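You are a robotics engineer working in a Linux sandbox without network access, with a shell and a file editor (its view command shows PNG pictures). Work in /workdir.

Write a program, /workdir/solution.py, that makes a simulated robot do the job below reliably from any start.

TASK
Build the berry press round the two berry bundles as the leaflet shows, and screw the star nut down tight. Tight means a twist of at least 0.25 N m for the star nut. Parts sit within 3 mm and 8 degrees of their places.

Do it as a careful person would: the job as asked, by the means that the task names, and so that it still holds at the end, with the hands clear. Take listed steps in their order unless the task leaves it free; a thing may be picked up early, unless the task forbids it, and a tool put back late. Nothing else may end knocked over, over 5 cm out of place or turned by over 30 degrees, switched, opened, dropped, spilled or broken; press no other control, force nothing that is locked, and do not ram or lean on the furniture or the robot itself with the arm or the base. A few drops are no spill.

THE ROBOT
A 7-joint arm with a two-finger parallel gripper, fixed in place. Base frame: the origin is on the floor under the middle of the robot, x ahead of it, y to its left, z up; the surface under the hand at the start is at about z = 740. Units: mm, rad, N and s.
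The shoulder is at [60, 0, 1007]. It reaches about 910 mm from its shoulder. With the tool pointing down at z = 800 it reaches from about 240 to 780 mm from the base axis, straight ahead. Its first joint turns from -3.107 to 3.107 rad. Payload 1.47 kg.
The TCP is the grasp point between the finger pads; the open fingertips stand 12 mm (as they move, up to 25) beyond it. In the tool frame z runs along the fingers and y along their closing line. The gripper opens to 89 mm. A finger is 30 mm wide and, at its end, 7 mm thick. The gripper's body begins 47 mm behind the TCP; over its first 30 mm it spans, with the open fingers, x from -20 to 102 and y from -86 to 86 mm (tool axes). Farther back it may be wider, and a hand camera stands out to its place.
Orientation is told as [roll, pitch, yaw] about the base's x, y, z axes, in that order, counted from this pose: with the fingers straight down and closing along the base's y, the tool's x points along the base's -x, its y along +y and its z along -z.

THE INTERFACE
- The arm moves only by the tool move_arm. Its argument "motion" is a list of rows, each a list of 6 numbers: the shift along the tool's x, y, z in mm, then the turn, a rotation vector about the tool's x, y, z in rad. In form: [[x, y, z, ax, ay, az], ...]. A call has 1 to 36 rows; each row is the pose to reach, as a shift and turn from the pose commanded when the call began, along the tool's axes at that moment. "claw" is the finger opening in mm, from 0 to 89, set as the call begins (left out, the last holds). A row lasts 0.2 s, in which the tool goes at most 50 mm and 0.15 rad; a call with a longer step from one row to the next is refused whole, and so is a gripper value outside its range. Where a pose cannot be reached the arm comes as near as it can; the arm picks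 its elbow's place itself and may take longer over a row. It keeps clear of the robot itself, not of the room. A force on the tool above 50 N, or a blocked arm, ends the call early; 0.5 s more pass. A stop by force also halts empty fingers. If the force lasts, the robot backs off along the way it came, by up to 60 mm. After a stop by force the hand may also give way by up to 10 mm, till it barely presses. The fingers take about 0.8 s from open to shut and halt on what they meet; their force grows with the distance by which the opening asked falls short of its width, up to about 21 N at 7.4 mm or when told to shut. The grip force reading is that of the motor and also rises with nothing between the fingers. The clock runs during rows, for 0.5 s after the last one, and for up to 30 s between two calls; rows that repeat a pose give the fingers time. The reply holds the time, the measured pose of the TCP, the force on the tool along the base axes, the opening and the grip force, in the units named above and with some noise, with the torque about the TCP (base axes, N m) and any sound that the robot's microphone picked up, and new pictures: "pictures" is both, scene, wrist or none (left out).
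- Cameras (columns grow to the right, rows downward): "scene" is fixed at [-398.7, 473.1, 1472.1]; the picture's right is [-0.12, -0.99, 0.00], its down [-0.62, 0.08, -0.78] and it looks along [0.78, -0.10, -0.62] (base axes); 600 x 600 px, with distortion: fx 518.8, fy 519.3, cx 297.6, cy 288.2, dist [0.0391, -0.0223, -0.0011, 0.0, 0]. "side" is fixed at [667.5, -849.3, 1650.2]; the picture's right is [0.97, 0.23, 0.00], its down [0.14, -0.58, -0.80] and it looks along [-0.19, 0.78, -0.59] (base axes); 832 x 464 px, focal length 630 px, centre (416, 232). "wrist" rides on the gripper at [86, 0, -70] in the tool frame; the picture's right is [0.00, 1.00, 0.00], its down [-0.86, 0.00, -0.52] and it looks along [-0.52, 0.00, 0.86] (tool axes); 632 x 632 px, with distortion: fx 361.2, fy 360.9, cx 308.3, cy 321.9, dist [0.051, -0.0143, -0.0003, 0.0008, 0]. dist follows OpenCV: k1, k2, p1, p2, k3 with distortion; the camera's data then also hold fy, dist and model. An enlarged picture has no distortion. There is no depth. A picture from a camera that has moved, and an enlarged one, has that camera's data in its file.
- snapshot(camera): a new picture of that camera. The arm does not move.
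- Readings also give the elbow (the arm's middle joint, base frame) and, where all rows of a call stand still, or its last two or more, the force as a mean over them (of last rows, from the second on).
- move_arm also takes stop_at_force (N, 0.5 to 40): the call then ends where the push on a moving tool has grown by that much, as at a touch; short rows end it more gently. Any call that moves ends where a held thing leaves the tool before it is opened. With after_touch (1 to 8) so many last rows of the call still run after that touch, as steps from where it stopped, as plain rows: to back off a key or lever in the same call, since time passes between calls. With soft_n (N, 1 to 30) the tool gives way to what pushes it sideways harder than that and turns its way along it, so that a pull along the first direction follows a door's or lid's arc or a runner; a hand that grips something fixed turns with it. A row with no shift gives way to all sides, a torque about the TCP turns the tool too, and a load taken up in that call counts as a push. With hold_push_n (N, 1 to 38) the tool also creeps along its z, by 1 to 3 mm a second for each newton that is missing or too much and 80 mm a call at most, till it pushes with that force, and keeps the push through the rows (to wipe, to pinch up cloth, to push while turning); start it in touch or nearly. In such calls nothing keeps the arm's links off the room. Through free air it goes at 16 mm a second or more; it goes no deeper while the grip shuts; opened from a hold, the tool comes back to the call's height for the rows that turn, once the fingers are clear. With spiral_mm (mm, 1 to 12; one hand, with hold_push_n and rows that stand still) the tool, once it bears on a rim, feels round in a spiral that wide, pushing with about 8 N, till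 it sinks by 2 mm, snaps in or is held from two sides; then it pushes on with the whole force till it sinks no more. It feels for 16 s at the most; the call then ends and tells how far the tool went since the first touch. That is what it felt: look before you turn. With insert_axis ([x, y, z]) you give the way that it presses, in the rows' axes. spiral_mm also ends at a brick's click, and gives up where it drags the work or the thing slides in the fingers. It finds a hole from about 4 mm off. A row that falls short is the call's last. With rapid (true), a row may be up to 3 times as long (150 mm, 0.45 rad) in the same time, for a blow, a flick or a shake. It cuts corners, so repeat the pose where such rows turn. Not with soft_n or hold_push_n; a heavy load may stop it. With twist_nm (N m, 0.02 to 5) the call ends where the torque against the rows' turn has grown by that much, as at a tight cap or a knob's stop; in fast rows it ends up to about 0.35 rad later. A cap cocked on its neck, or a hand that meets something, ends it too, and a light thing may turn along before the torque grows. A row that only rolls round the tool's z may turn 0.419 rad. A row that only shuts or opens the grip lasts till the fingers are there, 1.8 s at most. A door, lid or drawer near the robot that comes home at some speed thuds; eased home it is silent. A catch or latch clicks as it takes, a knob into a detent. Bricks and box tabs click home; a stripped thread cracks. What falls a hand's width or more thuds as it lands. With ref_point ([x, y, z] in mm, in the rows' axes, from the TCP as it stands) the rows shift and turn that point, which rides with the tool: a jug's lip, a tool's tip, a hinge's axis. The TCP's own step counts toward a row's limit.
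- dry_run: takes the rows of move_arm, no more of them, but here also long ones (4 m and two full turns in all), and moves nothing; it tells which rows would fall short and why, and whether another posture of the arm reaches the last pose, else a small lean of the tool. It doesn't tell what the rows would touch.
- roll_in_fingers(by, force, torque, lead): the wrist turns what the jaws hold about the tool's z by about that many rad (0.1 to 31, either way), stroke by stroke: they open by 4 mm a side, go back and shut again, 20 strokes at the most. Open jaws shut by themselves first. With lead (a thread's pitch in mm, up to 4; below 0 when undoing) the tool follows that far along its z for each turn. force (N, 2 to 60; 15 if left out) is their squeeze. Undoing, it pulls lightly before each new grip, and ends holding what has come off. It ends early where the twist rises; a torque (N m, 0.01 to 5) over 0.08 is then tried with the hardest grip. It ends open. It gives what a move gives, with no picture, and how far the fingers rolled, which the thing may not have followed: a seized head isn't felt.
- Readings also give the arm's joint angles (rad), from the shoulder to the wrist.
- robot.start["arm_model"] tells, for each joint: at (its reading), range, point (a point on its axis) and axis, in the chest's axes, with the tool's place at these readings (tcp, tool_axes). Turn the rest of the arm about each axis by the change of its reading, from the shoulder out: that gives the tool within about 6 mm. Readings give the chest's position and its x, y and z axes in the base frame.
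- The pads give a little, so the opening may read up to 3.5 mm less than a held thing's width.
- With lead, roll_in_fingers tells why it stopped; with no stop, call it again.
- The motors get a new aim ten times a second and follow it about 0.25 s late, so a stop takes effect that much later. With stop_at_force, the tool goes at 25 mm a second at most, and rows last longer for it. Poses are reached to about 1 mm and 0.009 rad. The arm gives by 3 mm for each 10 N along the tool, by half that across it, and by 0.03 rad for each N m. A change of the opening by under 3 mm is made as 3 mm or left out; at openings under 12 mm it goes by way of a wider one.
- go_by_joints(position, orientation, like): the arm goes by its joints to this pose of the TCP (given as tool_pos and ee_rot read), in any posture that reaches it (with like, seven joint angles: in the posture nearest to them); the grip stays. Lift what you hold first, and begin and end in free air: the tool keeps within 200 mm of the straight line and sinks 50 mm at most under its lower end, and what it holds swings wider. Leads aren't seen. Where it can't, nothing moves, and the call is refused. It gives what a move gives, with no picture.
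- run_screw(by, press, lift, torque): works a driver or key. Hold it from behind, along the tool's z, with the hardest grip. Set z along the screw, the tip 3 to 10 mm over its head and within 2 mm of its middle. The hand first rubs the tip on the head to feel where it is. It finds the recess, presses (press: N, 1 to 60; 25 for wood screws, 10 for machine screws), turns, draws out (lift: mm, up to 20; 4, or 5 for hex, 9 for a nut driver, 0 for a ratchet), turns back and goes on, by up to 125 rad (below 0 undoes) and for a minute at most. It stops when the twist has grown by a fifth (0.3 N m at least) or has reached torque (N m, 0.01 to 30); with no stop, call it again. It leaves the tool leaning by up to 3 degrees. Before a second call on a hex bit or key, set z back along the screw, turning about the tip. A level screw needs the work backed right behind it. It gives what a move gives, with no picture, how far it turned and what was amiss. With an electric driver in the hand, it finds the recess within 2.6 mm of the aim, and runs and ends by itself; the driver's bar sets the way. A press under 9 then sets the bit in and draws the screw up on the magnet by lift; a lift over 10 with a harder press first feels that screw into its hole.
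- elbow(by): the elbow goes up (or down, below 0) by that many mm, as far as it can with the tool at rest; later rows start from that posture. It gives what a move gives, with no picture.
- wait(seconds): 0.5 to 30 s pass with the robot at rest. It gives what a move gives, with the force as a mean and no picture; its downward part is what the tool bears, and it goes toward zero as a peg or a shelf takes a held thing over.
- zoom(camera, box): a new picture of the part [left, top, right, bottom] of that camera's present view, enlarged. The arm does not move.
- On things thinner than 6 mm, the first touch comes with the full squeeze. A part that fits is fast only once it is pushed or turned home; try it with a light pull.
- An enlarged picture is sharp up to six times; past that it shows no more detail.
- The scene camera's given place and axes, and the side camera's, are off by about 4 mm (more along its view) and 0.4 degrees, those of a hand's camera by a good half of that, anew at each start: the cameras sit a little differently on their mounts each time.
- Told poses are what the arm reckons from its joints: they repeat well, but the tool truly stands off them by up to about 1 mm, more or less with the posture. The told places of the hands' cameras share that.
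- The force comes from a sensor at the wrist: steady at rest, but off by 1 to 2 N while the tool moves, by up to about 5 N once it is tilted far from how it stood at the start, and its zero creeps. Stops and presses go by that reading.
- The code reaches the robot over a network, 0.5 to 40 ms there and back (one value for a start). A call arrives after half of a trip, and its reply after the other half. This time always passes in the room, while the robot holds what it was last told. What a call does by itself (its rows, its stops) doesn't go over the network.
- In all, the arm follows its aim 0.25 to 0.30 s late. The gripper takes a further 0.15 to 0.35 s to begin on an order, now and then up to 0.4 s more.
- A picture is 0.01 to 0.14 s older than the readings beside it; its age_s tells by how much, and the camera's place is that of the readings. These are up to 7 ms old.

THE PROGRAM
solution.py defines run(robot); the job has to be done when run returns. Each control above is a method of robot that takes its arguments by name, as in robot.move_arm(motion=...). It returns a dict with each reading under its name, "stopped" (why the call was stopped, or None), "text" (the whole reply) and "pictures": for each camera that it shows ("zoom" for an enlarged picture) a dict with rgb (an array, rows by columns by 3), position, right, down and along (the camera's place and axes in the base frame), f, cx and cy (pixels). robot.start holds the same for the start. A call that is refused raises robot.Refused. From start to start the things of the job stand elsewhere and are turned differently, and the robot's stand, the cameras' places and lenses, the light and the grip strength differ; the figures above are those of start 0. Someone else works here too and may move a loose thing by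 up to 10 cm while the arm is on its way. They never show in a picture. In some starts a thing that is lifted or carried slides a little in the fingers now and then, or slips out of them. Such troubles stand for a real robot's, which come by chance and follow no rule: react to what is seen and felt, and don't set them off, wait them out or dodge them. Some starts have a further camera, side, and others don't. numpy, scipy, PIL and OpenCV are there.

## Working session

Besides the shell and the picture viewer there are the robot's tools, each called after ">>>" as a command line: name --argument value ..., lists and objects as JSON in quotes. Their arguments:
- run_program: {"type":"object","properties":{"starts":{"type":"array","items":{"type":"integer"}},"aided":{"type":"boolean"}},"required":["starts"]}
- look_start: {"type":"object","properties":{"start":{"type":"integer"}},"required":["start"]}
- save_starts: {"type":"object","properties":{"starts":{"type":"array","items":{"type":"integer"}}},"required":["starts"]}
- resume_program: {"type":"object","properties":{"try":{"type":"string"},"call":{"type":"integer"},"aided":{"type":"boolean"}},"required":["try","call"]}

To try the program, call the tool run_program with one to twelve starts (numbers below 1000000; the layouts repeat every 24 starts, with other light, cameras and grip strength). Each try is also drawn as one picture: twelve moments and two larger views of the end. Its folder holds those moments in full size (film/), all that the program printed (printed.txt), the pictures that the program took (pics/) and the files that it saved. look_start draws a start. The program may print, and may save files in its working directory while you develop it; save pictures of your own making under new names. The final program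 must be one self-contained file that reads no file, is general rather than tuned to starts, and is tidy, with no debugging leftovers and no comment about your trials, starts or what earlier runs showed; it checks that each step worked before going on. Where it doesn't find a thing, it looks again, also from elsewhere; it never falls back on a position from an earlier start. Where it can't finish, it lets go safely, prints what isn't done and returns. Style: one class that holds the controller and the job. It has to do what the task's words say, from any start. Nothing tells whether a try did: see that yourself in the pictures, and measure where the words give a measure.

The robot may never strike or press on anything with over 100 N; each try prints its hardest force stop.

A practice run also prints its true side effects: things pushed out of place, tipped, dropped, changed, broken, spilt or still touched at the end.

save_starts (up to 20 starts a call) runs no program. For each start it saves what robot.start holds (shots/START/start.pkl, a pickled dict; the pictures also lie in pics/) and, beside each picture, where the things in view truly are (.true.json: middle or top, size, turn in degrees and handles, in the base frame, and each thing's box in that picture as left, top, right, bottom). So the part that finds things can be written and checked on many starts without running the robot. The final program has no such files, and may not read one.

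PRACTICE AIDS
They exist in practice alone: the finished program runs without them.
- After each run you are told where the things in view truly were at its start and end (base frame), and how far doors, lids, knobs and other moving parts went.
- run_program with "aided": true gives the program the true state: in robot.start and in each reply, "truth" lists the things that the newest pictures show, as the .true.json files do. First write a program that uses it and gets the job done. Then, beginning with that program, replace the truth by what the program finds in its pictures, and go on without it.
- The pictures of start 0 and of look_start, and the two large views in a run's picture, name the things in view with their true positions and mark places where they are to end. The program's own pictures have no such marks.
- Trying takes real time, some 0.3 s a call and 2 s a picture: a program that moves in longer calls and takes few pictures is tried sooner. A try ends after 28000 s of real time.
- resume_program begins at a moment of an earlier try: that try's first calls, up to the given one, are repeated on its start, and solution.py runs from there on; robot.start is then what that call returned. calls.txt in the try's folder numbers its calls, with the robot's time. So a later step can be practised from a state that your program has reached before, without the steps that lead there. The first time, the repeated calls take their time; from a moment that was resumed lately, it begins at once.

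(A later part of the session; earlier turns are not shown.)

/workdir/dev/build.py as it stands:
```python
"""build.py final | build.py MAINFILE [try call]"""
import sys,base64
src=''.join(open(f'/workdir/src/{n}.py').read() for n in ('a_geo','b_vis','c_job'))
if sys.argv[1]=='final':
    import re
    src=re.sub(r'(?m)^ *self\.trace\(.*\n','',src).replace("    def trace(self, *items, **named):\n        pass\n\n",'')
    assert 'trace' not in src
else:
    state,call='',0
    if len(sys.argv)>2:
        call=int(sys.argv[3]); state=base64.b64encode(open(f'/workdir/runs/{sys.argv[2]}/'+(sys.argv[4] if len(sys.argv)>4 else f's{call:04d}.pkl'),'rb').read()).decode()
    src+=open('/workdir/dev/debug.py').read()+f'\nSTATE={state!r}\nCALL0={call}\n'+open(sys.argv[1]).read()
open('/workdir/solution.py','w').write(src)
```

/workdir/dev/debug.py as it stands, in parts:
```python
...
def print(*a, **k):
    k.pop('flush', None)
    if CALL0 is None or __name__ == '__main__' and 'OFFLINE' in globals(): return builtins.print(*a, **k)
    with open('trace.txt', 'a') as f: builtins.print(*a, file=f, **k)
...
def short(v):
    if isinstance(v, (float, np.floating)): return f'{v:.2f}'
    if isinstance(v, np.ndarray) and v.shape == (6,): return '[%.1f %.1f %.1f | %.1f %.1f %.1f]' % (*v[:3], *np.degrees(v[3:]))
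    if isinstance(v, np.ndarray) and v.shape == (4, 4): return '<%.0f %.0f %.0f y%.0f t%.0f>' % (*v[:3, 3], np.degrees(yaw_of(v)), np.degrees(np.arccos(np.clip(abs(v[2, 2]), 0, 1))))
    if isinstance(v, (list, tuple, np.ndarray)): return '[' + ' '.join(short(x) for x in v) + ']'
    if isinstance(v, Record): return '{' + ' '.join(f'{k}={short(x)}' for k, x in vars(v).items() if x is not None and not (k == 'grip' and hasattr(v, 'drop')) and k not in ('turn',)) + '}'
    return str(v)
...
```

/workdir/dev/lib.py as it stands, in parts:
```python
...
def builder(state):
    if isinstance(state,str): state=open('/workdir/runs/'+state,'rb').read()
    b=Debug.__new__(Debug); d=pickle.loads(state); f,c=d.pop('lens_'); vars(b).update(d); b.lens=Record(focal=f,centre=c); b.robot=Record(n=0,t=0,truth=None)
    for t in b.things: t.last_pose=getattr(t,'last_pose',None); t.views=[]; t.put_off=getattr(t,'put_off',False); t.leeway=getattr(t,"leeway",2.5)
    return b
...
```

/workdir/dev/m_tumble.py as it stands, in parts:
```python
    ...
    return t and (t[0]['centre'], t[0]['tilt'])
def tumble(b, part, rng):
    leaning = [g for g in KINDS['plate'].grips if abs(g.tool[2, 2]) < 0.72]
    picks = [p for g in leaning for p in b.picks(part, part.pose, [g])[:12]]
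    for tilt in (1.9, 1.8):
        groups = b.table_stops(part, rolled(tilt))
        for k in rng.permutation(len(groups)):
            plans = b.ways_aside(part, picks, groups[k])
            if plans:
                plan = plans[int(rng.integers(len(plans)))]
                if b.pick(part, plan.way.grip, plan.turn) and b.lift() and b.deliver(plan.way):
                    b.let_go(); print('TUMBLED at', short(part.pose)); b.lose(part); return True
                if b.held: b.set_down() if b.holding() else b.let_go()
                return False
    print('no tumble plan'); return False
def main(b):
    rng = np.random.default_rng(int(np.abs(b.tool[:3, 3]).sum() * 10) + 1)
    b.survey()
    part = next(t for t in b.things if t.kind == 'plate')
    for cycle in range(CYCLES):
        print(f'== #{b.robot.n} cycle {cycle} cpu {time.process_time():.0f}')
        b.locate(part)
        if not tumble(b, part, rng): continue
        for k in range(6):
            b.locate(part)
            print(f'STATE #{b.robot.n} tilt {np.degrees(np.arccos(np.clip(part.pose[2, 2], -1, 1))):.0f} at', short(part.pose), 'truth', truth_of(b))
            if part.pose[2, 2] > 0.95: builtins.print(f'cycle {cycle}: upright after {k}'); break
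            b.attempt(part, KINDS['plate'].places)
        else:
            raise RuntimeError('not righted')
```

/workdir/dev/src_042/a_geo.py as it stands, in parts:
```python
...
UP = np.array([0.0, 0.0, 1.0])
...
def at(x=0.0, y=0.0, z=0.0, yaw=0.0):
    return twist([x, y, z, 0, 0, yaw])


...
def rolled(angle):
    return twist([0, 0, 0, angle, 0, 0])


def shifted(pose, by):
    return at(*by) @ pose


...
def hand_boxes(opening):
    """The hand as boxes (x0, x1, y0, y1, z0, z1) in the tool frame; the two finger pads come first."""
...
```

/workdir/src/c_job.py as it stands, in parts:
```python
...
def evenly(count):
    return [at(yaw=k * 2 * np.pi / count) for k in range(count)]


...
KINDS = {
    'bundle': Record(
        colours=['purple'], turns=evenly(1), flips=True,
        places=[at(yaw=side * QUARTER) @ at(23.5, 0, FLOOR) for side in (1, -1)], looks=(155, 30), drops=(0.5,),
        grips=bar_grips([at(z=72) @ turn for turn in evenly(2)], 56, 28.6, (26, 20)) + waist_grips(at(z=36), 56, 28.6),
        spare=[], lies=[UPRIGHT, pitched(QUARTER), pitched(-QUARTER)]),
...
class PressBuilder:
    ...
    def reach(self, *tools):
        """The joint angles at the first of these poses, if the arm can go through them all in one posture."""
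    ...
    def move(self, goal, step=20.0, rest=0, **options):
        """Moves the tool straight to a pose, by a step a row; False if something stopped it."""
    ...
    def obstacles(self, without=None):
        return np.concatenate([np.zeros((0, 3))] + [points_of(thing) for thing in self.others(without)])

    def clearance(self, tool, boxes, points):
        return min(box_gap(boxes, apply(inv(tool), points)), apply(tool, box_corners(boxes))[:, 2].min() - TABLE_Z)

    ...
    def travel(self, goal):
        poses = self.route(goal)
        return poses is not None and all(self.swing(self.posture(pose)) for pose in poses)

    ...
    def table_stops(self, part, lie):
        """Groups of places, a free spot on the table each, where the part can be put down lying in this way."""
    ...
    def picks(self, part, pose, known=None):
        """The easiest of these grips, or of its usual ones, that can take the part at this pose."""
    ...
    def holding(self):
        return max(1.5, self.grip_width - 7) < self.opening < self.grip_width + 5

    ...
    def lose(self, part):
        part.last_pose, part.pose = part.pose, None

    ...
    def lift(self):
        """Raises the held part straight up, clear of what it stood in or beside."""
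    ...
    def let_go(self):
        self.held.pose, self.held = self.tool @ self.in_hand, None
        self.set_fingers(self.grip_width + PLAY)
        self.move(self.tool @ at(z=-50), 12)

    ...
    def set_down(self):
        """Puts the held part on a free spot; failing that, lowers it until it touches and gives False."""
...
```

>>> run_program --starts '[297,288,290,293]' --aided true

```text
start 297: the program ran to its end; ended at 45 s after 30 calls; force stops 0; side effects: none; picture: runs/043_start297/film.png
truly, at the start (base frame, mm): berry bundle middle [284.0, 240.0, 776.0], turned -113.0 degrees; berry bundle middle [134.0, 454.0, 776.0], turned -77.0 degrees; oak stave middle [230.0, 430.0, 798.0], turned -51.0 degrees; oak stave middle [258.0, 396.0, 798.0], turned -51.0 degrees; oak stave middle [286.0, 362.0, 798.0], turned -51.0 degrees; oak stave middle [314.0, 328.0, 798.0], turned -51.0 degrees; oak stave middle [342.0, 294.0, 798.0], turned -51.0 degrees; oak stave middle [606.0, 42.0, 798.0], turned -43.0 degrees; oak stave middle [638.0, 12.0, 798.0], turned -43.0 degrees; oak stave middle [670.0, -18.0, 798.0], turned -43.0 degrees; oak stave middle [703.0, -48.0, 798.0], turned -43.0 degrees; oak stave middle [735.0, -78.0, 798.0], turned -43.0 degrees; black hoop middle [491.0, 461.0, 747.0], turned 38.0 degrees; rimmed top hoop middle [744.0, 111.0, 748.0], turned 36.0 degrees; pressing plate middle [836.0, -35.0, 760.0], turned -79.0 degrees; pressing block middle [465.0, 151.0, 751.0], turned -11.0 degrees
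truly, at the end (base frame, mm): berry bundle middle [284.0, 240.0, 776.0], turned -113.0 degrees; berry bundle middle [134.0, 454.0, 776.0], turned -77.0 degrees; oak stave middle [230.0, 430.0, 798.0], turned -51.0 degrees; oak stave middle [258.0, 396.0, 798.0], turned -51.0 degrees; oak stave middle [286.0, 362.0, 798.0], turned -51.0 degrees; oak stave middle [314.0, 328.0, 798.0], turned -51.0 degrees; oak stave middle [342.0, 294.0, 798.0], turned -51.0 degrees; oak stave middle [606.0, 42.0, 798.0], turned -43.0 degrees; oak stave middle [638.0, 12.0, 798.0], turned -43.0 degrees; oak stave middle [670.0, -18.0, 798.0], turned -43.0 degrees; oak stave middle [703.0, -48.0, 798.0], turned -43.0 degrees; oak stave middle [735.0, -78.0, 798.0], turned -43.0 degrees; black hoop middle [491.0, 461.0, 747.0], turned 38.0 degrees; rimmed top hoop middle [744.0, 111.0, 748.0], turned 36.0 degrees; pressing plate middle [836.0, -35.0, 760.0], turned -79.0 degrees; pressing block middle [465.0, 151.0, 751.0], turned -11.0 degrees
DONE

start 288: the program ran to its end; ended at 47 s after 30 calls; force stops 0; side effects: none; picture: runs/043_start288/film.png
truly, at the start (base frame, mm): berry bundle middle [391.0, 761.0, 776.0], turned 166.0 degrees; berry bundle middle [95.0, 619.0, 776.0], turned -177.0 degrees; oak stave middle [129.0, 537.0, 798.0], turned -61.0 degrees; oak stave middle [151.0, 499.0, 798.0], turned -61.0 degrees; oak stave middle [172.0, 460.0, 798.0], turned -61.0 degrees; oak stave middle [193.0, 421.0, 798.0], turned -61.0 degrees; oak stave middle [214.0, 383.0, 798.0], turned -61.0 degrees; oak stave middle [491.0, 196.0, 798.0], turned -49.0 degrees; oak stave middle [519.0, 162.0, 798.0], turned -49.0 degrees; oak stave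 middle [548.0, 129.0, 798.0], turned -49.0 degrees; oak stave middle [577.0, 96.0, 798.0], turned -49.0 degrees; oak stave middle [606.0, 63.0, 798.0], turned -49.0 degrees; black hoop middle [412.0, 558.0, 747.0], turned -41.0 degrees; rimmed top hoop middle [734.0, 162.0, 748.0], turned 175.0 degrees; pressing plate middle [710.0, -74.0, 760.0], turned 98.0 degrees; pressing block middle [372.0, 250.0, 751.0], turned 55.0 degrees
truly, at the end (base frame, mm): berry bundle middle [391.0, 761.0, 776.0], turned 166.0 degrees; berry bundle middle [95.0, 619.0, 776.0], turned -177.0 degrees; oak stave middle [129.0, 537.0, 798.0], turned -61.0 degrees; oak stave middle [151.0, 499.0, 798.0], turned -61.0 degrees; oak stave middle [172.0, 460.0, 798.0], turned -61.0 degrees; oak stave middle [193.0, 421.0, 798.0], turned -61.0 degrees; oak stave middle [214.0, 383.0, 798.0], turned -61.0 degrees; oak stave middle [491.0, 196.0, 798.0], turned -49.0 degrees; oak stave middle [519.0, 162.0, 798.0], turned -49.0 degrees; oak stave middle [548.0, 129.0, 798.0], turned -49.0 degrees; oak stave middle [577.0, 96.0, 798.0], turned -49.0 degrees; oak stave middle [606.0, 63.0, 798.0], turned -49.0 degrees; black hoop middle [412.0, 558.0, 747.0], turned -41.0 degrees; rimmed top hoop middle [734.0, 162.0, 748.0], turned 175.0 degrees; pressing plate middle [710.0, -74.0, 760.0], turned 98.0 degrees; pressing block middle [372.0, 250.0, 751.0], turned 55.0 degrees
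DONE

start 290: the program ran to its end; ended at 49 s after 30 calls; force stops 0; side effects: none; picture: runs/043_start290/film.png
truly, at the start (base frame, mm): berry bundle middle [408.0, 277.0, 776.0], turned -170.0 degrees; berry bundle middle [335.0, 370.0, 776.0], turned 57.0 degrees; oak stave middle [152.0, 540.0, 798.0], turned -54.0 degrees; oak stave middle [178.0, 504.0, 798.0], turned -54.0 degrees; oak stave middle [204.0, 469.0, 798.0], turned -54.0 degrees; oak stave middle [230.0, 433.0, 798.0], turned -54.0 degrees; oak stave middle [256.0, 397.0, 798.0], turned -54.0 degrees; oak stave middle [563.0, 121.0, 798.0], turned -71.0 degrees; oak stave middle [577.0, 80.0, 798.0], turned -71.0 degrees; oak stave middle [592.0, 38.0, 798.0], turned -71.0 degrees; oak stave middle [606.0, -3.0, 798.0], turned -71.0 degrees; oak stave middle [620.0, -45.0, 798.0], turned -71.0 degrees; black hoop middle [431.0, 477.0, 747.0], turned 35.0 degrees; rimmed top hoop middle [736.0, 214.0, 748.0], turned 43.0 degrees; pressing plate middle [868.0, 128.0, 760.0], turned 79.0 degrees; pressing block middle [464.0, 170.0, 751.0], turned 95.0 degrees
truly, at the end (base frame, mm): berry bundle middle [408.0, 277.0, 776.0], turned -170.0 degrees; berry bundle middle [335.0, 370.0, 776.0], turned 57.0 degrees; oak stave middle [152.0, 540.0, 798.0], turned -54.0 degrees; oak stave middle [178.0, 504.0, 798.0], turned -54.0 degrees; oak stave middle [204.0, 469.0, 798.0], turned -54.0 degrees; oak stave middle [230.0, 433.0, 798.0], turned -54.0 degrees; oak stave middle [256.0, 397.0, 798.0], turned -54.0 degrees; oak stave middle [563.0, 121.0, 798.0], turned -71.0 degrees; oak stave middle [577.0, 80.0, 798.0], turned -71.0 degrees; oak stave middle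 [592.0, 38.0, 798.0], turned -71.0 degrees; oak stave middle [606.0, -3.0, 798.0], turned -71.0 degrees; oak stave middle [620.0, -45.0, 798.0], turned -71.0 degrees; black hoop middle [431.0, 477.0, 747.0], turned 35.0 degrees; rimmed top hoop middle [736.0, 214.0, 748.0], turned 43.0 degrees; pressing plate middle [868.0, 128.0, 760.0], turned 79.0 degrees; pressing block middle [464.0, 170.0, 751.0], turned 95.0 degrees
DONE

start 293: the program ran to its end; ended at 48 s after 30 calls; force stops 0; side effects: none; picture: runs/043_start293/film.png
truly, at the start (base frame, mm): berry bundle middle [574.0, 412.0, 776.0], turned 115.0 degrees; berry bundle middle [204.0, 505.0, 776.0], turned 178.0 degrees; oak stave middle [309.0, 413.0, 798.0], turned -39.0 degrees; oak stave middle [343.0, 385.0, 798.0], turned -39.0 degrees; oak stave middle [377.0, 357.0, 798.0], turned -39.0 degrees; oak stave middle [412.0, 330.0, 798.0], turned -39.0 degrees; oak stave middle [446.0, 302.0, 798.0], turned -39.0 degrees; oak stave middle [742.0, 33.0, 798.0], turned -65.0 degrees; oak stave middle [761.0, -7.0, 798.0], turned -65.0 degrees; oak stave middle [780.0, -47.0, 798.0], turned -65.0 degrees; oak stave middle [798.0, -87.0, 798.0], turned -65.0 degrees; oak stave middle [817.0, -126.0, 798.0], turned -65.0 degrees; black hoop middle [385.0, 622.0, 747.0], turned -129.0 degrees; rimmed top hoop middle [885.0, 97.0, 748.0], turned 54.0 degrees; pressing plate middle [718.0, 157.0, 760.0], turned 138.0 degrees; pressing block middle [536.0, 356.0, 751.0], turned 136.0 degrees
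truly, at the end (base frame, mm): berry bundle middle [574.0, 412.0, 776.0], turned 115.0 degrees; berry bundle middle [204.0, 505.0, 776.0], turned 178.0 degrees; oak stave middle [309.0, 413.0, 798.0], turned -39.0 degrees; oak stave middle [343.0, 385.0, 798.0], turned -39.0 degrees; oak stave middle [377.0, 357.0, 798.0], turned -39.0 degrees; oak stave middle [412.0, 330.0, 798.0], turned -39.0 degrees; oak stave middle [446.0, 302.0, 798.0], turned -39.0 degrees; oak stave middle [742.0, 33.0, 798.0], turned -65.0 degrees; oak stave middle [761.0, -7.0, 798.0], turned -65.0 degrees; oak stave middle [780.0, -47.0, 798.0], turned -65.0 degrees; oak stave middle [798.0, -87.0, 798.0], turned -65.0 degrees; oak stave middle [817.0, -126.0, 798.0], turned -65.0 degrees; black hoop middle [385.0, 622.0, 747.0], turned -129.0 degrees; rimmed top hoop middle [885.0, 97.0, 748.0], turned 54.0 degrees; pressing plate middle [718.0, 157.0, 760.0], turned 138.0 degrees; pressing block middle [536.0, 356.0, 751.0], turned 136.0 degrees
DONE
```

```bash
cd /workdir && tail -12 runs/043_start297/trace.txt; cat > /tmp/k.py <<'EOF'
exec(open('/workdir/dev/lib.py').read())
b=builder('043_start293/s_end.pkl'); b.reading={'joint angles':[0,0.3,0,1.6,0,1.3,0]}
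part=[t for t in b.things if t.kind=='plate'][0]
leaning = [g for g in KINDS['plate'].grips if abs(g.tool[2, 2]) < 0.72]
for g in leaning: print(short(g.tool), len(b.picks(part, part.pose, [g])))
EOF
python /tmp/k.py
```

```text
#21 t28 surveyed block score=1.24 all=[1.24 1.23] <466 152 740 y168 t0> | err [1.09 0.83 0.01] yaw -1 tilt 0/0
#21 t28 surveyed nut score=1.63 all=[1.63] <359 192 740 y0 t0>
#21 t28 surveyed black hoop score=1.55 all=[1.55 1.51 1.54 1.53] <491 462 740 y38 t0> | err [0.09 0.83 0.00] yaw 0 tilt 0/0
== #21 cycle 0 cpu 11
#24 t40 inspect plate quality=0.98 share=0.95 <836 -34 739 y11 t0> | err [-0.17 0.71 -0.53] yaw 90 tilt 0/0
no tumble plan
== #24 cycle 1 cpu 12
#27 t43 inspect plate quality=0.99 share=0.96 <836 -34 739 y13 t0> | err [-0.20 0.69 -0.54] yaw -88 tilt 0/0
no tumble plan
== #27 cycle 2 cpu 13
#30 t45 inspect plate quality=0.98 share=0.94 <836 -34 739 y13 t0> | err [-0.21 0.70 -0.51] yaw -88 tilt 0/0
no tumble plan
<3 0 43 y180 t46> 2
<-3 0 43 y180 t46> 1
<4 0 43 y180 t55> 0
<-4 0 43 y180 t55> 0
<7 0 47 y180 t46> 2
<-7 0 47 y180 t46> 1
<8 0 45 y180 t55> 0
<-8 0 45 y180 t55> 0
```

```bash
cd /workdir && python - <<'EOF'
s=open('dev/m_tumble.py').read()
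a=s.index('def tumble'); z=s.index('def main')
s=s[:a]+'''def tumble_plan(b, part, rng):
    leaning = sorted(KINDS['plate'].grips, key=lambda g: abs(g.tool[2, 2]))
    picks = [p for g in leaning for p in b.picks(part, part.pose, [g])[:1]][:8]
    points = b.obstacles(part)
    for tilt in (2.1, 1.95, 1.8):
        groups = b.table_stops(part, rolled(tilt))
        for k in rng.permutation(len(groups)):
            options = []
            for stop, pick, spin in product(groups[k], picks, evenly(4)):
                pose = shifted(stop.place @ spin, UP * rng.uniform(4, 25)); tool = pose @ pick.grip.tool
                if tool[2, 2] < 0.05 and b.clearance(tool, hand_boxes(50), points) > 6 and b.reach(tool, shifted(tool, 60 * UP), tool @ at(z=-50)) is not None:
                    options.append((pick, tool))
            if options: return options[int(rng.integers(len(options)))]
def tumble(b, part, rng):
    plan = tumble_plan(b, part, rng)
    if not plan: print('no tumble plan'); return False
    pick, tool = plan
    if b.pick(part, pick.grip, pick.turn) and b.lift() and b.travel(shifted(tool, 60 * UP)) and b.move(tool, 5, stop_at_force=5):
        b.let_go(); print('TUMBLED at', short(part.pose)); b.lose(part); return True
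    if b.held: b.set_down() if b.holding() else b.let_go()
    return False
'''+s[z:]
open('dev/m_tumble.py','w').write(s)
EOF
cat > /tmp/k.py <<'EOF'
exec(open('/workdir/dev/lib.py').read()); exec(open('/workdir/dev/m_tumble.py').read())
for s in (297,288,290,293):
    b=builder(f'043_start{s}/s_end.pkl'); b.reading={'joint angles':[0,0.3,0,1.6,0,1.3,0]}
    part=[t for t in b.things if t.kind=='plate'][0]; t=time.process_time()
    p=tumble_plan(b,part,np.random.default_rng(1)); print(s, p and (short(p[0].grip.tool), short(p[1]), short(p[1]@inv(p[0].grip.tool))), time.process_time()-t)
EOF
python /tmp/k.py; python dev/build.py dev/m_tumble.py
```

```text
297 ('<-3 0 44 y180 t38>', '<120 591 790 y150 t74>', '<84 612 804 y150 t68>') 5.249566607999999
288 ('<-3 0 43 y180 t46>', '<705 -37 784 y-90 t74>', '<705 -76 803 y-90 t60>') 2.653375959
290 ('<-3 0 43 y180 t46>', '<208 664 787 y-0 t74>', '<247 664 806 y0 t60>') 2.4868336799999984
293 ('<-3 0 43 y180 t46>', '<74 552 786 y30 t74>', '<108 572 805 y30 t60>') 4.164912188999999
```

>>> run_program --starts '[297,288,290,293]' --aided true

```text
start 297: the program ran to its end; ended at 463 s after 238 calls; force stops 0; side effects: none; picture: runs/044_start297/film.png
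truly, at the start (base frame, mm): berry bundle middle [284.0, 240.0, 776.0], turned -113.0 degrees; berry bundle middle [134.0, 454.0, 776.0], turned -77.0 degrees; oak stave middle [230.0, 430.0, 798.0], turned -51.0 degrees; oak stave middle [258.0, 396.0, 798.0], turned -51.0 degrees; oak stave middle [286.0, 362.0, 798.0], turned -51.0 degrees; oak stave middle [314.0, 328.0, 798.0], turned -51.0 degrees; oak stave middle [342.0, 294.0, 798.0], turned -51.0 degrees; oak stave middle [606.0, 42.0, 798.0], turned -43.0 degrees; oak stave middle [638.0, 12.0, 798.0], turned -43.0 degrees; oak stave middle [670.0, -18.0, 798.0], turned -43.0 degrees; oak stave middle [703.0, -48.0, 798.0], turned -43.0 degrees; oak stave middle [735.0, -78.0, 798.0], turned -43.0 degrees; black hoop middle [491.0, 461.0, 747.0], turned 38.0 degrees; rimmed top hoop middle [744.0, 111.0, 748.0], turned 36.0 degrees; pressing plate middle [836.0, -35.0, 760.0], turned -79.0 degrees; pressing block middle [465.0, 151.0, 751.0], turned -11.0 degrees
truly, at the end (base frame, mm): berry bundle middle [284.0, 240.0, 776.0], turned -113.0 degrees; berry bundle middle [134.0, 454.0, 776.0], turned -77.0 degrees; oak stave middle [230.0, 430.0, 798.0], turned -51.0 degrees; oak stave middle [258.0, 396.0, 798.0], turned -51.0 degrees; oak stave middle [286.0, 362.0, 798.0], turned -51.0 degrees; oak stave middle [314.0, 328.0, 798.0], turned -51.0 degrees; oak stave middle [342.0, 294.0, 798.0], turned -51.0 degrees; oak stave middle [606.0, 42.0, 798.0], turned -43.0 degrees; oak stave middle [638.0, 12.0, 798.0], turned -43.0 degrees; oak stave middle [670.0, -18.0, 798.0], turned -43.0 degrees; oak stave middle [703.0, -48.0, 798.0], turned -43.0 degrees; oak stave middle [735.0, -78.0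, 798.0], turned -43.0 degrees; black hoop middle [491.0, 461.0, 747.0], turned 38.0 degrees; rimmed top hoop middle [744.0, 111.0, 748.0], turned 36.0 degrees; pressing plate middle [175.0, 608.0, 760.0], turned 146.0 degrees; pressing block middle [465.0, 151.0, 751.0], turned -11.0 degrees
cycle 0: upright after 1
cycle 2: upright after 2
DONE

start 288: the program ran to its end; ended at 474 s after 246 calls; force stops 0; side effects: none; picture: runs/044_start288/film.png
truly, at the start (base frame, mm): berry bundle middle [391.0, 761.0, 776.0], turned 166.0 degrees; berry bundle middle [95.0, 619.0, 776.0], turned -177.0 degrees; oak stave middle [129.0, 537.0, 798.0], turned -61.0 degrees; oak stave middle [151.0, 499.0, 798.0], turned -61.0 degrees; oak stave middle [172.0, 460.0, 798.0], turned -61.0 degrees; oak stave middle [193.0, 421.0, 798.0], turned -61.0 degrees; oak stave middle [214.0, 383.0, 798.0], turned -61.0 degrees; oak stave middle [491.0, 196.0, 798.0], turned -49.0 degrees; oak stave middle [519.0, 162.0, 798.0], turned -49.0 degrees; oak stave middle [548.0, 129.0, 798.0], turned -49.0 degrees; oak stave middle [577.0, 96.0, 798.0], turned -49.0 degrees; oak stave middle [606.0, 63.0, 798.0], turned -49.0 degrees; black hoop middle [412.0, 558.0, 747.0], turned -41.0 degrees; rimmed top hoop middle [734.0, 162.0, 748.0], turned 175.0 degrees; pressing plate middle [710.0, -74.0, 760.0], turned 98.0 degrees; pressing block middle [372.0, 250.0, 751.0], turned 55.0 degrees
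truly, at the end (base frame, mm): berry bundle middle [391.0, 761.0, 776.0], turned 166.0 degrees; berry bundle middle [95.0, 619.0, 776.0], turned -177.0 degrees; oak stave middle [129.0, 537.0, 798.0], turned -61.0 degrees; oak stave middle [151.0, 499.0, 798.0], turned -61.0 degrees; oak stave middle [172.0, 460.0, 798.0], turned -61.0 degrees; oak stave middle [193.0, 421.0, 798.0], turned -61.0 degrees; oak stave middle [214.0, 383.0, 798.0], turned -61.0 degrees; oak stave middle [491.0, 196.0, 798.0], turned -49.0 degrees; oak stave middle [519.0, 162.0, 798.0], turned -49.0 degrees; oak stave middle [548.0, 129.0, 798.0], turned -49.0 degrees; oak stave middle [577.0, 96.0, 798.0], turned -49.0 degrees; oak stave middle [606.0, 63.0, 798.0], turned -49.0 degrees; black hoop middle [412.0, 558.0, 747.0], turned -41.0 degrees; rimmed top hoop middle [734.0, 162.0, 748.0], turned 175.0 degrees; pressing plate middle [702.0, -69.0, 760.0], turned 156.0 degrees; pressing block middle [372.0, 250.0, 751.0], turned 55.0 degrees
cycle 0: upright after 1
cycle 1: upright after 1
cycle 2: upright after 1
DONE

start 290: the program ran to its end; ended at 416 s after 206 calls; force stops 0; side effects: none; picture: runs/044_start290/film.png
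truly, at the start (base frame, mm): berry bundle middle [408.0, 277.0, 776.0], turned -170.0 degrees; berry bundle middle [335.0, 370.0, 776.0], turned 57.0 degrees; oak stave middle [152.0, 540.0, 798.0], turned -54.0 degrees; oak stave middle [178.0, 504.0, 798.0], turned -54.0 degrees; oak stave middle [204.0, 469.0, 798.0], turned -54.0 degrees; oak stave middle [230.0, 433.0, 798.0], turned -54.0 degrees; oak stave middle [256.0, 397.0, 798.0], turned -54.0 degrees; oak stave middle [563.0, 121.0, 798.0], turned -71.0 degrees; oak stave middle [577.0, 80.0, 798.0], turned -71.0 degrees; oak stave middle [592.0, 38.0, 798.0], turned -71.0 degrees; oak stave middle [606.0, -3.0, 798.0], turned -71.0 degrees; oak stave middle [620.0, -45.0, 798.0], turned -71.0 degrees; black hoop middle [431.0, 477.0, 747.0], turned 35.0 degrees; rimmed top hoop middle [736.0, 214.0, 748.0], turned 43.0 degrees; pressing plate middle [868.0, 128.0, 760.0], turned 79.0 degrees; pressing block middle [464.0, 170.0, 751.0], turned 95.0 degrees
truly, at the end (base frame, mm): berry bundle middle [408.0, 277.0, 776.0], turned -170.0 degrees; berry bundle middle [335.0, 370.0, 776.0], turned 57.0 degrees; oak stave middle [152.0, 540.0, 798.0], turned -54.0 degrees; oak stave middle [178.0, 504.0, 798.0], turned -54.0 degrees; oak stave middle [204.0, 469.0, 798.0], turned -54.0 degrees; oak stave middle [230.0, 433.0, 798.0], turned -54.0 degrees; oak stave middle [256.0, 397.0, 798.0], turned -54.0 degrees; oak stave middle [563.0, 121.0, 798.0], turned -71.0 degrees; oak stave middle [577.0, 80.0, 798.0], turned -71.0 degrees; oak stave middle [592.0, 38.0, 798.0], turned -71.0 degrees; oak stave middle [606.0, -3.0, 798.0], turned -71.0 degrees; oak stave middle [620.0, -45.0, 798.0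], turned -71.0 degrees; black hoop middle [431.0, 477.0, 747.0], turned 35.0 degrees; rimmed top hoop middle [736.0, 214.0, 748.0], turned 43.0 degrees; pressing plate middle [277.0, 642.0, 760.0], turned 10.0 degrees; pressing block middle [464.0, 170.0, 751.0], turned 95.0 degrees
cycle 0: upright after 1
cycle 1: upright after 0
cycle 2: upright after 1
DONE

start 293: the program ran to its end; ended at 524 s after 275 calls; force stops 0; side effects: none; picture: runs/044_start293/film.png
truly, at the start (base frame, mm): berry bundle middle [574.0, 412.0, 776.0], turned 115.0 degrees; berry bundle middle [204.0, 505.0, 776.0], turned 178.0 degrees; oak stave middle [309.0, 413.0, 798.0], turned -39.0 degrees; oak stave middle [343.0, 385.0, 798.0], turned -39.0 degrees; oak stave middle [377.0, 357.0, 798.0], turned -39.0 degrees; oak stave middle [412.0, 330.0, 798.0], turned -39.0 degrees; oak stave middle [446.0, 302.0, 798.0], turned -39.0 degrees; oak stave middle [742.0, 33.0, 798.0], turned -65.0 degrees; oak stave middle [761.0, -7.0, 798.0], turned -65.0 degrees; oak stave middle [780.0, -47.0, 798.0], turned -65.0 degrees; oak stave middle [798.0, -87.0, 798.0], turned -65.0 degrees; oak stave middle [817.0, -126.0, 798.0], turned -65.0 degrees; black hoop middle [385.0, 622.0, 747.0], turned -129.0 degrees; rimmed top hoop middle [885.0, 97.0, 748.0], turned 54.0 degrees; pressing plate middle [718.0, 157.0, 760.0], turned 138.0 degrees; pressing block middle [536.0, 356.0, 751.0], turned 136.0 degrees
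truly, at the end (base frame, mm): berry bundle middle [574.0, 412.0, 776.0], turned 115.0 degrees; berry bundle middle [204.0, 505.0, 776.0], turned 178.0 degrees; oak stave middle [309.0, 413.0, 798.0], turned -39.0 degrees; oak stave middle [343.0, 385.0, 798.0], turned -39.0 degrees; oak stave middle [377.0, 357.0, 798.0], turned -39.0 degrees; oak stave middle [412.0, 330.0, 798.0], turned -39.0 degrees; oak stave middle [446.0, 302.0, 798.0], turned -39.0 degrees; oak stave middle [742.0, 33.0, 798.0], turned -65.0 degrees; oak stave middle [761.0, -7.0, 798.0], turned -65.0 degrees; oak stave middle [780.0, -47.0, 798.0], turned -65.0 degrees; oak stave middle [798.0, -87.0, 798.0], turned -65.0 degrees; oak stave middle [817.0, -126.0, 798.0], turned -65.0 degrees; black hoop middle [385.0, 622.0, 747.0], turned -129.0 degrees; rimmed top hoop middle [885.0, 97.0, 748.0], turned 54.0 degrees; pressing plate middle [447.0, 468.0, 760.0], turned -108.0 degrees; pressing block middle [536.0, 356.0, 751.0], turned 136.0 degrees
cycle 0: upright after 1
cycle 1: upright after 2
cycle 2: upright after 1
DONE
```

```bash
cd /workdir && for s in 297 288; do echo "##### $s"; grep -v surveyed runs/044_start$s/trace.txt | cut -c1-190; done
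```

```text
##### 297
== #21 cycle 0 cpu 11
#24 t42 inspect plate quality=0.99 share=0.95 <836 -35 739 y15 t0> | err [-0.29 0.17 -0.60] yaw -86 tilt 0/0
#28 t53 confirm plate quality=0.95 mean=0.97 | err [-0.22 0.19 -0.29] yaw 33 tilt 0/0
#32 t58 confirm plate quality=0.93 mean=0.95 | err [-0.21 0.18 -0.31] yaw 33 tilt 0/0
#33 t60 gripped plate width=34 opening=34.00 force=27.20
TUMBLED at <164 612 810 y151 t68>
#57 t115 found plate quality=0.71 share=0.96 <195 606 779 y102 t45> | err [0.16 -0.19 -0.38] yaw -87 tilt 136/135
STATE #57 tilt 135 at <195 606 780 y102 t45> truth ([200.0, 593.0, 765.0], 136)
#60 t125 inspect plate quality=0.68 share=0.88 <196 604 780 y102 t45> | err [0.98 -1.84 0.74] yaw -87 tilt 136/135
#60 t125 plan plate plan=[<0 49 7 y180 t90> 14 None 0.00 2.95]
#64 t131 confirm plate quality=0.78 mean=0.73 | err [0.61 -1.02 0.17] yaw 29 tilt 136/134
#68 t136 confirm plate quality=0.92 mean=0.77 | err [0.21 -0.09 0.66] yaw 29 tilt 136/136
#69 t137 gripped plate width=14 opening=13.90 force=27.60
  #72 REFUSED go_by_joints it found no way there; nothing moved
#80 t166 held plate quality=0.94 slid=[-0.1 0.2 1.5 | 0.7 -0.2 0.5] | err [-0.72 -0.14 -0.10] yaw -35 tilt 33/34
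#82 t170 lowered plate left=[0.13 0.00 0.35] force=[0.00 0.40 -0.90]
#87 t176 inspect plate quality=0.35 share=0.68 <195 603 765 y-106 t34> | err [-10.00 7.26 21.15] yaw -25 tilt 0/34
#100 t193 found plate quality=0.80 share=0.97 <194 599 739 y-68 t0> | err [0.17 -0.26 -0.86] yaw 13 tilt 0/0
STATE #100 tilt 0 at <194 599 740 y-68 t0> truth ([194.0, 599.0, 760.0], 0)
== #100 cycle 1 cpu 39
#103 t205 inspect plate quality=0.98 share=0.95 <194 599 739 y-77 t0> | err [0.16 -0.41 -0.63] yaw 4 tilt 0/0
#107 t214 confirm plate quality=0.98 mean=0.98 | err [0.21 -0.46 0.14] yaw 64 tilt 0/0
#111 t219 confirm plate quality=0.95 mean=0.96 | err [0.23 -0.50 0.04] yaw 64 tilt 0/0
#112 t220 gripped plate width=34 opening=34.00 force=27.80
  #114 REFUSED go_by_joints it found no way there; nothing moved
  #115 STOP move_arm stopped in row 24: the held thing left the tool; the commanded pose is now the measured one [0.8, -0.2, -0.5]
== #117 cycle 2 cpu 42
#120 t235 inspect plate quality=0.30 share=0.58 <209 607 778 y-73 t29> | err [-4.61 -7.66 35.35] yaw 31 tilt 0/29
#132 t249 found plate quality=0.83 share=0.94 <205 612 740 y94 t0> | err [-0.06 0.20 -0.34] yaw 18 tilt 0/0
#135 t267 confirm plate quality=0.89 mean=0.84 | err [-0.14 0.16 -0.07] yaw 48 tilt 0/0
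#139 t272 confirm plate quality=0.91 mean=0.88 | err [-0.20 0.17 -0.12] yaw 47 tilt 0/0
#140 t274 gripped plate width=34 opening=33.10 force=28.00
TUMBLED at <222 608 803 y1 t60>
#164 t328 found plate quality=0.69 share=0.97 <210 611 778 y67 t45> | err [-0.47 -0.31 -0.65] yaw 26 tilt 136/135
STATE #164 tilt 135 at <210 611 780 y67 t45> truth ([197.0, 615.0, 765.0], 136)
#167 t338 inspect plate quality=0.64 share=0.90 <209 612 780 y67 t45> | err [-1.66 -0.01 0.66] yaw 26 tilt 136/135
#167 t338 plan plate plan=[<0 49 7 y180 t90> 14 None 0.00 2.88]
#171 t345 confirm plate quality=0.83 mean=0.75 | err [-0.63 -0.34 -0.35] yaw 47 tilt 136/135
#175 t349 confirm plate quality=0.87 mean=0.77 | err [-0.52 -0.35 -0.35] yaw 47 tilt 136/135
#176 t351 gripped plate width=14 opening=13.90 force=28.20
  #178 REFUSED go_by_joints it found no way there; nothing moved
  #179 STOP move_arm stopped in row 24: the held thing left the tool; the commanded pose is now the measured one [0.6, -0.2, 0.2]
#194 t382 found plate quality=0.85 share=0.95 <199 601 778 y34 t0> | err [0.50 0.48 -2.17] yaw -1 tilt 180/180
STATE #194 tilt 180 at <199 601 780 y34 t0> truth ([199.0, 601.0, 760.0], 180)
#197 t391 inspect plate quality=0.95 share=0.93 <199 602 779 y34 t0> | err [0.26 0.59 -1.22] yaw -1 tilt 180/180
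#197 t391 plan plate plan=[<0 3 4 y90 t45> 87 None 0.00 6.88]
#202 t400 confirm plate quality=0.84 mean=0.74 | err [0.10 0.31 -0.18] yaw 59 tilt 180/179
#206 t405 confirm plate quality=0.92 mean=0.81 | err [0.04 0.38 -0.38] yaw 58 tilt 180/179
#207 t407 gripped plate width=87 opening=86.00 force=26.90
#217 t437 held plate quality=0.89 slid=[-0.5 0.7 0.8 | -0.1 -0.1 0.0] | err [1.41 -0.01 -0.94] yaw -35 tilt 64/63
#219 t441 lowered plate left=[0.70 -0.20 0.06] force=[0.30 -0.10 -0.70]
#226 t449 inspect plate quality=0.25 share=0.75 <175 607 779 y83 t63> | err [17.69 -3.60 27.81] yaw -63 tilt 0/63
#238 t463 found plate quality=0.82 share=0.95 <176 608 739 y-123 t0> | err [0.44 -0.08 -0.65] yaw -89 tilt 0/0
STATE #238 tilt 0 at <176 608 740 y-123 t0> truth ([175.0, 608.0, 760.0], 0)
##### 288
== #21 cycle 0 cpu 11
#24 t41 inspect plate quality=0.92 share=0.93 <709 -74 740 y22 t0> | err [-0.76 -0.38 -0.03] yaw -76 tilt 0/0
#28 t50 confirm plate quality=0.65 mean=0.79 | err [-0.75 -0.42 -0.15] yaw -76 tilt 0/0
#32 t56 confirm plate quality=0.95 mean=0.85 | err [-0.31 -1.24 -0.21] yaw -76 tilt 0/0
#33 t57 gripped plate width=34 opening=32.80 force=24.90
TUMBLED at <726 -157 805 y-89 t59>
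#58 t121 found plate quality=0.66 share=0.96 <727 -147 778 y-111 t46> | err [-0.40 0.41 -0.78] yaw 67 tilt 136/134
STATE #58 tilt 134 at <727 -147 780 y-111 t46> truth ([729.0, -133.0, 765.0], 136)
#61 t130 inspect plate quality=0.59 share=0.94 <727 -147 780 y-112 t46> | err [-0.36 0.44 0.93] yaw 66 tilt 136/134
#61 t130 plan plate plan=[<0 49 7 y180 t90> 14 None 0.00 2.93]
#65 t137 confirm plate quality=0.87 mean=0.76 | err [-0.45 0.37 -0.14] yaw 5 tilt 136/134
#69 t141 confirm plate quality=0.87 mean=0.79 | err [-0.43 0.27 -0.18] yaw 5 tilt 136/135
#70 t143 gripped plate width=14 opening=14.10 force=24.50
  #72 REFUSED go_by_joints it found no way there; nothing moved
#77 t162 held plate quality=0.94 slid=[-0.6 -0.6 1.3 | -0.6 -0.3 -0.4] | err [-0.92 -0.97 -0.44] yaw -5 tilt 35/35
#79 t166 lowered plate left=[0.27 0.11 0.57] force=[0.60 1.40 1.20]
#84 t173 inspect plate quality=0.27 share=0.70 <722 -146 765 y44 t34> | err [6.38 -7.40 21.82] yaw 8 tilt 0/34
#97 t192 found plate quality=0.79 share=0.94 <723 -147 740 y62 t0> | err [-0.49 0.08 0.04] yaw 26 tilt 0/0
STATE #97 tilt 0 at <723 -147 740 y62 t0> truth ([723.0, -147.0, 760.0], 0)
== #97 cycle 1 cpu 35
#100 t204 inspect plate quality=0.92 share=0.93 <723 -147 740 y49 t0> | err [-0.40 0.04 -0.04] yaw 13 tilt 0/0
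#104 t211 confirm plate quality=0.95 mean=0.92 | err [-0.30 -0.04 -0.17] yaw 14 tilt 0/0
#108 t215 confirm plate quality=0.89 mean=0.93 | err [-0.13 -0.15 -0.16] yaw 14 tilt 0/0
#109 t218 gripped plate width=34 opening=32.80 force=24.80
TUMBLED at <726 -157 803 y-90 t60>
#133 t269 found plate quality=0.67 share=0.95 <749 -143 779 y-143 t46> | err [-1.39 0.17 -0.70] yaw -37 tilt 136/134
STATE #133 tilt 134 at <749 -143 780 y-143 t46> truth ([744.0, -130.0, 766.0], 136)
#136 t277 inspect plate quality=0.73 share=0.95 <749 -143 780 y-144 t46> | err [-1.21 0.38 -0.08] yaw -38 tilt 136/134
#136 t277 plan plate plan=[<0 49 7 y180 t90> 14 None 0.00 2.87]
#140 t283 confirm plate quality=0.85 mean=0.80 | err [-1.25 0.40 -0.56] yaw -38 tilt 136/134
#144 t288 confirm plate quality=0.92 mean=0.76 | err [-1.09 0.01 -0.56] yaw -37 tilt 136/135
#145 t289 gripped plate width=14 opening=14.10 force=24.60
  #148 REFUSED go_by_joints it found no way there; nothing moved
#154 t309 held plate quality=0.94 slid=[-0.5 0.6 1.0 | -0.1 -0.4 -0.1] | err [-0.80 -0.12 -0.12] yaw 36 tilt 35/35
#156 t313 lowered plate left=[0.48 -0.21 0.20] force=[0.50 1.20 1.10]
#161 t320 inspect plate quality=0.30 share=0.67 <725 -136 764 y47 t35> | err [8.00 -6.95 20.95] yaw 63 tilt 0/35
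#174 t340 found plate quality=0.81 share=0.92 <724 -138 740 y-107 t0> | err [-1.01 -0.67 0.15] yaw 89 tilt 0/0
STATE #174 tilt 0 at <724 -138 740 y-107 t0> truth ([725.0, -137.0, 760.0], 0)
== #174 cycle 2 cpu 58
#177 t351 inspect plate quality=0.91 share=0.92 <724 -137 740 y-107 t0> | err [-0.88 -0.54 -0.07] yaw 89 tilt 0/0
#181 t359 confirm plate quality=0.91 mean=0.91 | err [-0.97 -0.56 -0.05] yaw -60 tilt 0/0
#185 t364 confirm plate quality=0.93 mean=0.91 | err [-1.02 -0.59 -0.05] yaw -60 tilt 0/0
#186 t366 gripped plate width=34 opening=34.10 force=24.80
TUMBLED at <687 -0 809 y58 t60>
#209 t414 found plate quality=0.68 share=0.96 <661 -11 779 y121 t45> | err [-0.88 -0.31 -0.12] yaw -61 tilt 136/135
STATE #209 tilt 135 at <661 -11 780 y121 t45> truth ([665.0, -25.0, 765.0], 136)
#212 t424 inspect plate quality=0.68 share=0.96 <661 -12 779 y122 t46> | err [-0.70 -0.75 0.46] yaw -60 tilt 136/134
#212 t424 plan plate plan=[<0 49 7 y180 t90> 14 None 0.00 2.82]
#217 t430 confirm plate quality=0.93 mean=0.80 | err [-0.60 -0.77 -0.24] yaw -1 tilt 136/135
#221 t435 confirm plate quality=0.93 mean=0.80 | err [-0.66 -0.35 -0.20] yaw -1 tilt 136/136
#222 t436 gripped plate width=14 opening=14.10 force=25.30
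#226 t444 held plate quality=0.94 slid=[-0.5 0.4 0.3 | 0.6 -0.6 0.1] | err [-1.02 -1.07 -0.07] yaw 2 tilt 34/34
#228 t448 lowered plate left=[-0.56 -0.12 0.30] force=[1.90 0.10 -2.00]
#233 t453 inspect plate quality=0.30 share=0.69 <698 -68 765 y160 t34> | err [-0.04 11.21 21.18] yaw 4 tilt 0/34
#246 t474 found plate quality=0.79 share=0.94 <701 -69 740 y154 t0> | err [-1.07 -0.56 -0.01] yaw -2 tilt 0/0
STATE #246 tilt 0 at <701 -69 740 y154 t0> truth ([702.0, -69.0, 760.0], 0)
```

```bash
cd /workdir && for s in 290 293; do echo "##### $s"; grep -v -E "surveyed|confirm" runs/044_start$s/trace.txt | cut -c1-170; done
```

```text
##### 290
== #21 cycle 0 cpu 12
#24 t43 inspect plate quality=0.98 share=0.97 <868 128 740 y8 t0> | err [-0.26 0.45 -0.24] yaw -71 tilt 0/0
#33 t57 gripped plate width=34 opening=33.30 force=27.60
TUMBLED at <739 -130 809 y59 t59>
#58 t115 found plate quality=0.66 share=0.96 <714 -123 779 y-27 t45> | err [-0.28 -0.70 -0.72] yaw -10 tilt 136/135
STATE #58 tilt 135 at <714 -123 780 y-27 t45> truth ([709.0, -136.0, 766.0], 136)
#61 t123 inspect plate quality=0.67 share=0.92 <713 -125 780 y-26 t45> | err [-0.50 -1.87 -0.04] yaw -9 tilt 136/135
#61 t123 plan plate plan=[<0 49 7 y180 t90> 14 None 0.00 2.84]
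#70 t135 gripped plate width=14 opening=14.10 force=28.10
#74 t143 held plate quality=0.93 slid=[-0.5 -0.5 1.5 | -0.8 -0.5 -0.2] | err [-0.90 -0.01 -0.47] yaw 12 tilt 35/35
#76 t148 lowered plate left=[-0.13 0.41 0.23] force=[1.00 -0.50 1.20]
#81 t153 inspect plate quality=0.31 share=0.68 <735 -138 765 y174 t34> | err [-1.99 10.64 21.44] yaw 38 tilt 0/34
#94 t173 found plate quality=0.78 share=0.93 <737 -138 740 y-21 t0> | err [-0.72 -0.79 -0.20] yaw 23 tilt 0/0
STATE #94 tilt 0 at <737 -138 740 y-21 t0> truth ([738.0, -137.0, 760.0], 0)
== #94 cycle 1 cpu 32
#97 t183 inspect plate quality=0.92 share=0.92 <737 -138 740 y-22 t0> | err [-0.71 -0.60 -0.28] yaw 22 tilt 0/0
#106 t197 gripped plate width=34 opening=33.60 force=27.80
TUMBLED at <307 624 805 y1 t60>
#132 t266 found plate quality=0.78 share=0.95 <365 632 740 y21 t0> | err [0.15 -0.74 -0.29] yaw 6 tilt 0/0
STATE #132 tilt 0 at <365 632 740 y21 t0> truth ([365.0, 633.0, 760.0], 0)
== #132 cycle 2 cpu 46
#135 t278 inspect plate quality=0.98 share=0.97 <365 632 740 y-5 t0> | err [-0.07 -0.71 -0.16] yaw -20 tilt 0/0
#143 t293 gripped plate width=34 opening=33.30 force=27.60
TUMBLED at <230 667 807 y151 t60>
#166 t340 found plate quality=0.69 share=0.97 <228 659 780 y69 t46> | err [0.42 -0.75 -0.42] yaw -78 tilt 136/134
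STATE #166 tilt 134 at <228 659 780 y69 t46> truth ([241.0, 655.0, 766.0], 136)
#169 t349 inspect plate quality=0.60 share=0.98 <228 659 780 y69 t46> | err [0.34 -0.42 -0.25] yaw -78 tilt 136/134
#169 t349 plan plate plan=[<0 49 7 y-0 t90> 14 None 0.00 2.77]
#178 t362 gripped plate width=14 opening=14.10 force=27.80
#187 t389 held plate quality=0.95 slid=[0.0 0.5 1.0 | 0.4 -0.3 0.1] | err [0.89 -0.64 -0.60] yaw 80 tilt 35/35
#188 t392 lowered plate left=[0.21 -0.27 0.27] force=[0.70 -1.30 0.40]
#193 t398 inspect plate quality=0.31 share=0.71 <280 645 765 y60 t35> | err [12.33 -2.40 21.04] yaw 50 tilt 0/35
#206 t416 found plate quality=0.76 share=0.94 <277 642 740 y38 t0> | err [-0.05 -0.40 -0.41] yaw 28 tilt 0/0
STATE #206 tilt 0 at <277 642 740 y38 t0> truth ([277.0, 642.0, 760.0], 0)
##### 293
== #21 cycle 0 cpu 11
#24 t41 inspect plate quality=0.98 share=0.95 <718 158 740 y15 t0> | err [-0.13 1.12 -0.30] yaw 57 tilt 0/0
#34 t58 gripped plate width=34 opening=33.80 force=21.20
  #37 REFUSED go_by_joints it found no way there; nothing moved
TUMBLED at <642 19 805 y90 t60>
#60 t117 found plate quality=0.66 share=0.96 <618 1 780 y-31 t46> | err [0.37 -0.12 -0.39] yaw -9 tilt 136/134
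STATE #60 tilt 134 at <618 1 780 y-31 t46> truth ([623.0, -12.0, 766.0], 136)
#63 t128 inspect plate quality=0.60 share=0.95 <618 1 780 y-31 t46> | err [0.44 -0.10 0.01] yaw -9 tilt 136/134
#63 t128 plan plate plan=[<0 49 7 y180 t90> 14 None 0.00 2.87]
#72 t141 gripped plate width=14 opening=14.10 force=21.00
#76 t148 held plate quality=0.94 slid=[0.0 -0.1 0.3 | 0.1 -0.0 0.1] | err [0.16 -0.12 -0.37] yaw -47 tilt 34/34
#78 t152 lowered plate left=[0.17 0.09 0.66] force=[-0.20 0.00 -1.10]
#83 t159 inspect plate quality=0.28 share=0.71 <640 13 765 y148 t34> | err [2.90 12.30 21.71] yaw -83 tilt 0/34
#95 t174 found plate quality=0.81 share=0.96 <643 11 740 y-155 t0> | err [0.42 0.67 -0.09] yaw -26 tilt 0/0
STATE #95 tilt 0 at <643 11 740 y-155 t0> truth ([643.0, 10.0, 760.0], 0)
== #95 cycle 1 cpu 44
#98 t189 inspect plate quality=0.97 share=0.95 <643 11 740 y-155 t0> | err [0.36 0.53 -0.26] yaw -26 tilt 0/0
#107 t205 gripped plate width=34 opening=33.40 force=20.60
TUMBLED at <213 649 802 y0 t60>
#127 t240 found plate quality=0.63 share=0.97 <201 634 780 y87 t46> | err [-0.35 0.52 -0.10] yaw 28 tilt 136/134
STATE #127 tilt 134 at <201 634 780 y87 t46> truth ([187.0, 634.0, 766.0], 136)
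#130 t250 inspect plate quality=0.64 share=0.91 <200 634 780 y87 t45> | err [-1.35 0.74 0.05] yaw 28 tilt 136/135
#130 t250 plan plate plan=[<0 49 7 y180 t90> 14 None 0.00 2.96]
#143 t272 found plate quality=0.73 share=0.94 <199 724 779 y49 t46> | err [0.56 1.35 -1.10] yaw -36 tilt 136/134
#146 t280 inspect plate quality=0.67 share=0.97 <200 724 780 y51 t46> | err [0.60 1.11 -0.19] yaw -34 tilt 136/134
STATE #146 tilt 134 at <200 724 780 y51 t46> truth ([210.0, 732.0, 766.0], 136)
#149 t282 inspect plate quality=0.65 share=0.97 <200 724 780 y51 t46> | err [0.44 1.26 -0.04] yaw -34 tilt 136/134
#149 t282 plan plate plan=[<0 3 4 y90 t45> 87 None 0.00 6.92]
#159 t295 gripped plate width=87 opening=85.50 force=21.20
#168 t320 held plate quality=0.87 slid=[-1.2 1.3 -0.5 | 0.2 -1.0 -0.2] | err [-0.85 0.18 -0.63] yaw -17 tilt 63/64
#172 t324 held plate quality=0.87 slid=[-0.0 0.1 0.3 | 0.0 -0.0 0.0] | err [-0.56 0.06 0.16] yaw -17 tilt 63/64
#173 t327 lowered plate left=[-0.11 -0.12 -0.31] force=[0.00 -0.40 -1.10]
#180 t334 inspect plate quality=0.19 share=0.69 <190 648 779 y90 t64> | err [9.07 -1.66 27.48] yaw -34 tilt 0/64
#192 t348 found plate quality=0.75 share=0.96 <198 650 740 y17 t0> | err [-0.58 0.16 0.01] yaw 73 tilt 0/0
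STATE #192 tilt 0 at <198 650 740 y17 t0> truth ([199.0, 650.0, 760.0], 0)
== #192 cycle 2 cpu 78
#195 t360 inspect plate quality=0.98 share=0.96 <199 650 740 y17 t0> | err [-0.46 0.38 -0.41] yaw 73 tilt 0/0
#204 t374 gripped plate width=34 opening=32.70 force=20.90
  #207 REFUSED go_by_joints it found no way there; nothing moved
TUMBLED at <468 187 803 y-31 t60>
#231 t435 found plate quality=0.75 share=0.93 <451 198 778 y-80 t43> | err [-0.80 -0.10 -1.38] yaw 35 tilt 136/137
STATE #231 tilt 137 at <451 198 780 y-80 t43> truth ([438.0, 196.0, 765.0], 136)
#234 t444 inspect plate quality=0.76 share=0.91 <451 198 779 y-80 t44> | err [-0.82 -0.07 -0.24] yaw 35 tilt 136/136
#234 t444 plan plate plan=[<0 49 7 y-0 t90> 14 None 0.00 3.01]
#243 t457 gripped plate width=14 opening=14.10 force=20.60
  #245 REFUSED go_by_joints it found no way there; nothing moved
#255 t496 held plate quality=0.94 slid=[-0.3 0.5 1.9 | 1.1 -0.5 -0.1] | err [-0.58 -0.50 -0.33] yaw -11 tilt 35/35
#257 t500 lowered plate left=[0.22 -0.16 -0.45] force=[0.40 0.00 -1.00]
#262 t506 inspect plate quality=0.34 share=0.72 <444 468 764 y36 t35> | err [3.92 -9.60 20.40] yaw -36 tilt 0/35
#275 t524 found plate quality=0.76 share=0.96 <447 469 740 y126 t0> | err [-0.50 0.82 -0.31] yaw 54 tilt 0/0
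STATE #275 tilt 0 at <447 469 740 y126 t0> truth ([447.0, 468.0, 760.0], 0)
```

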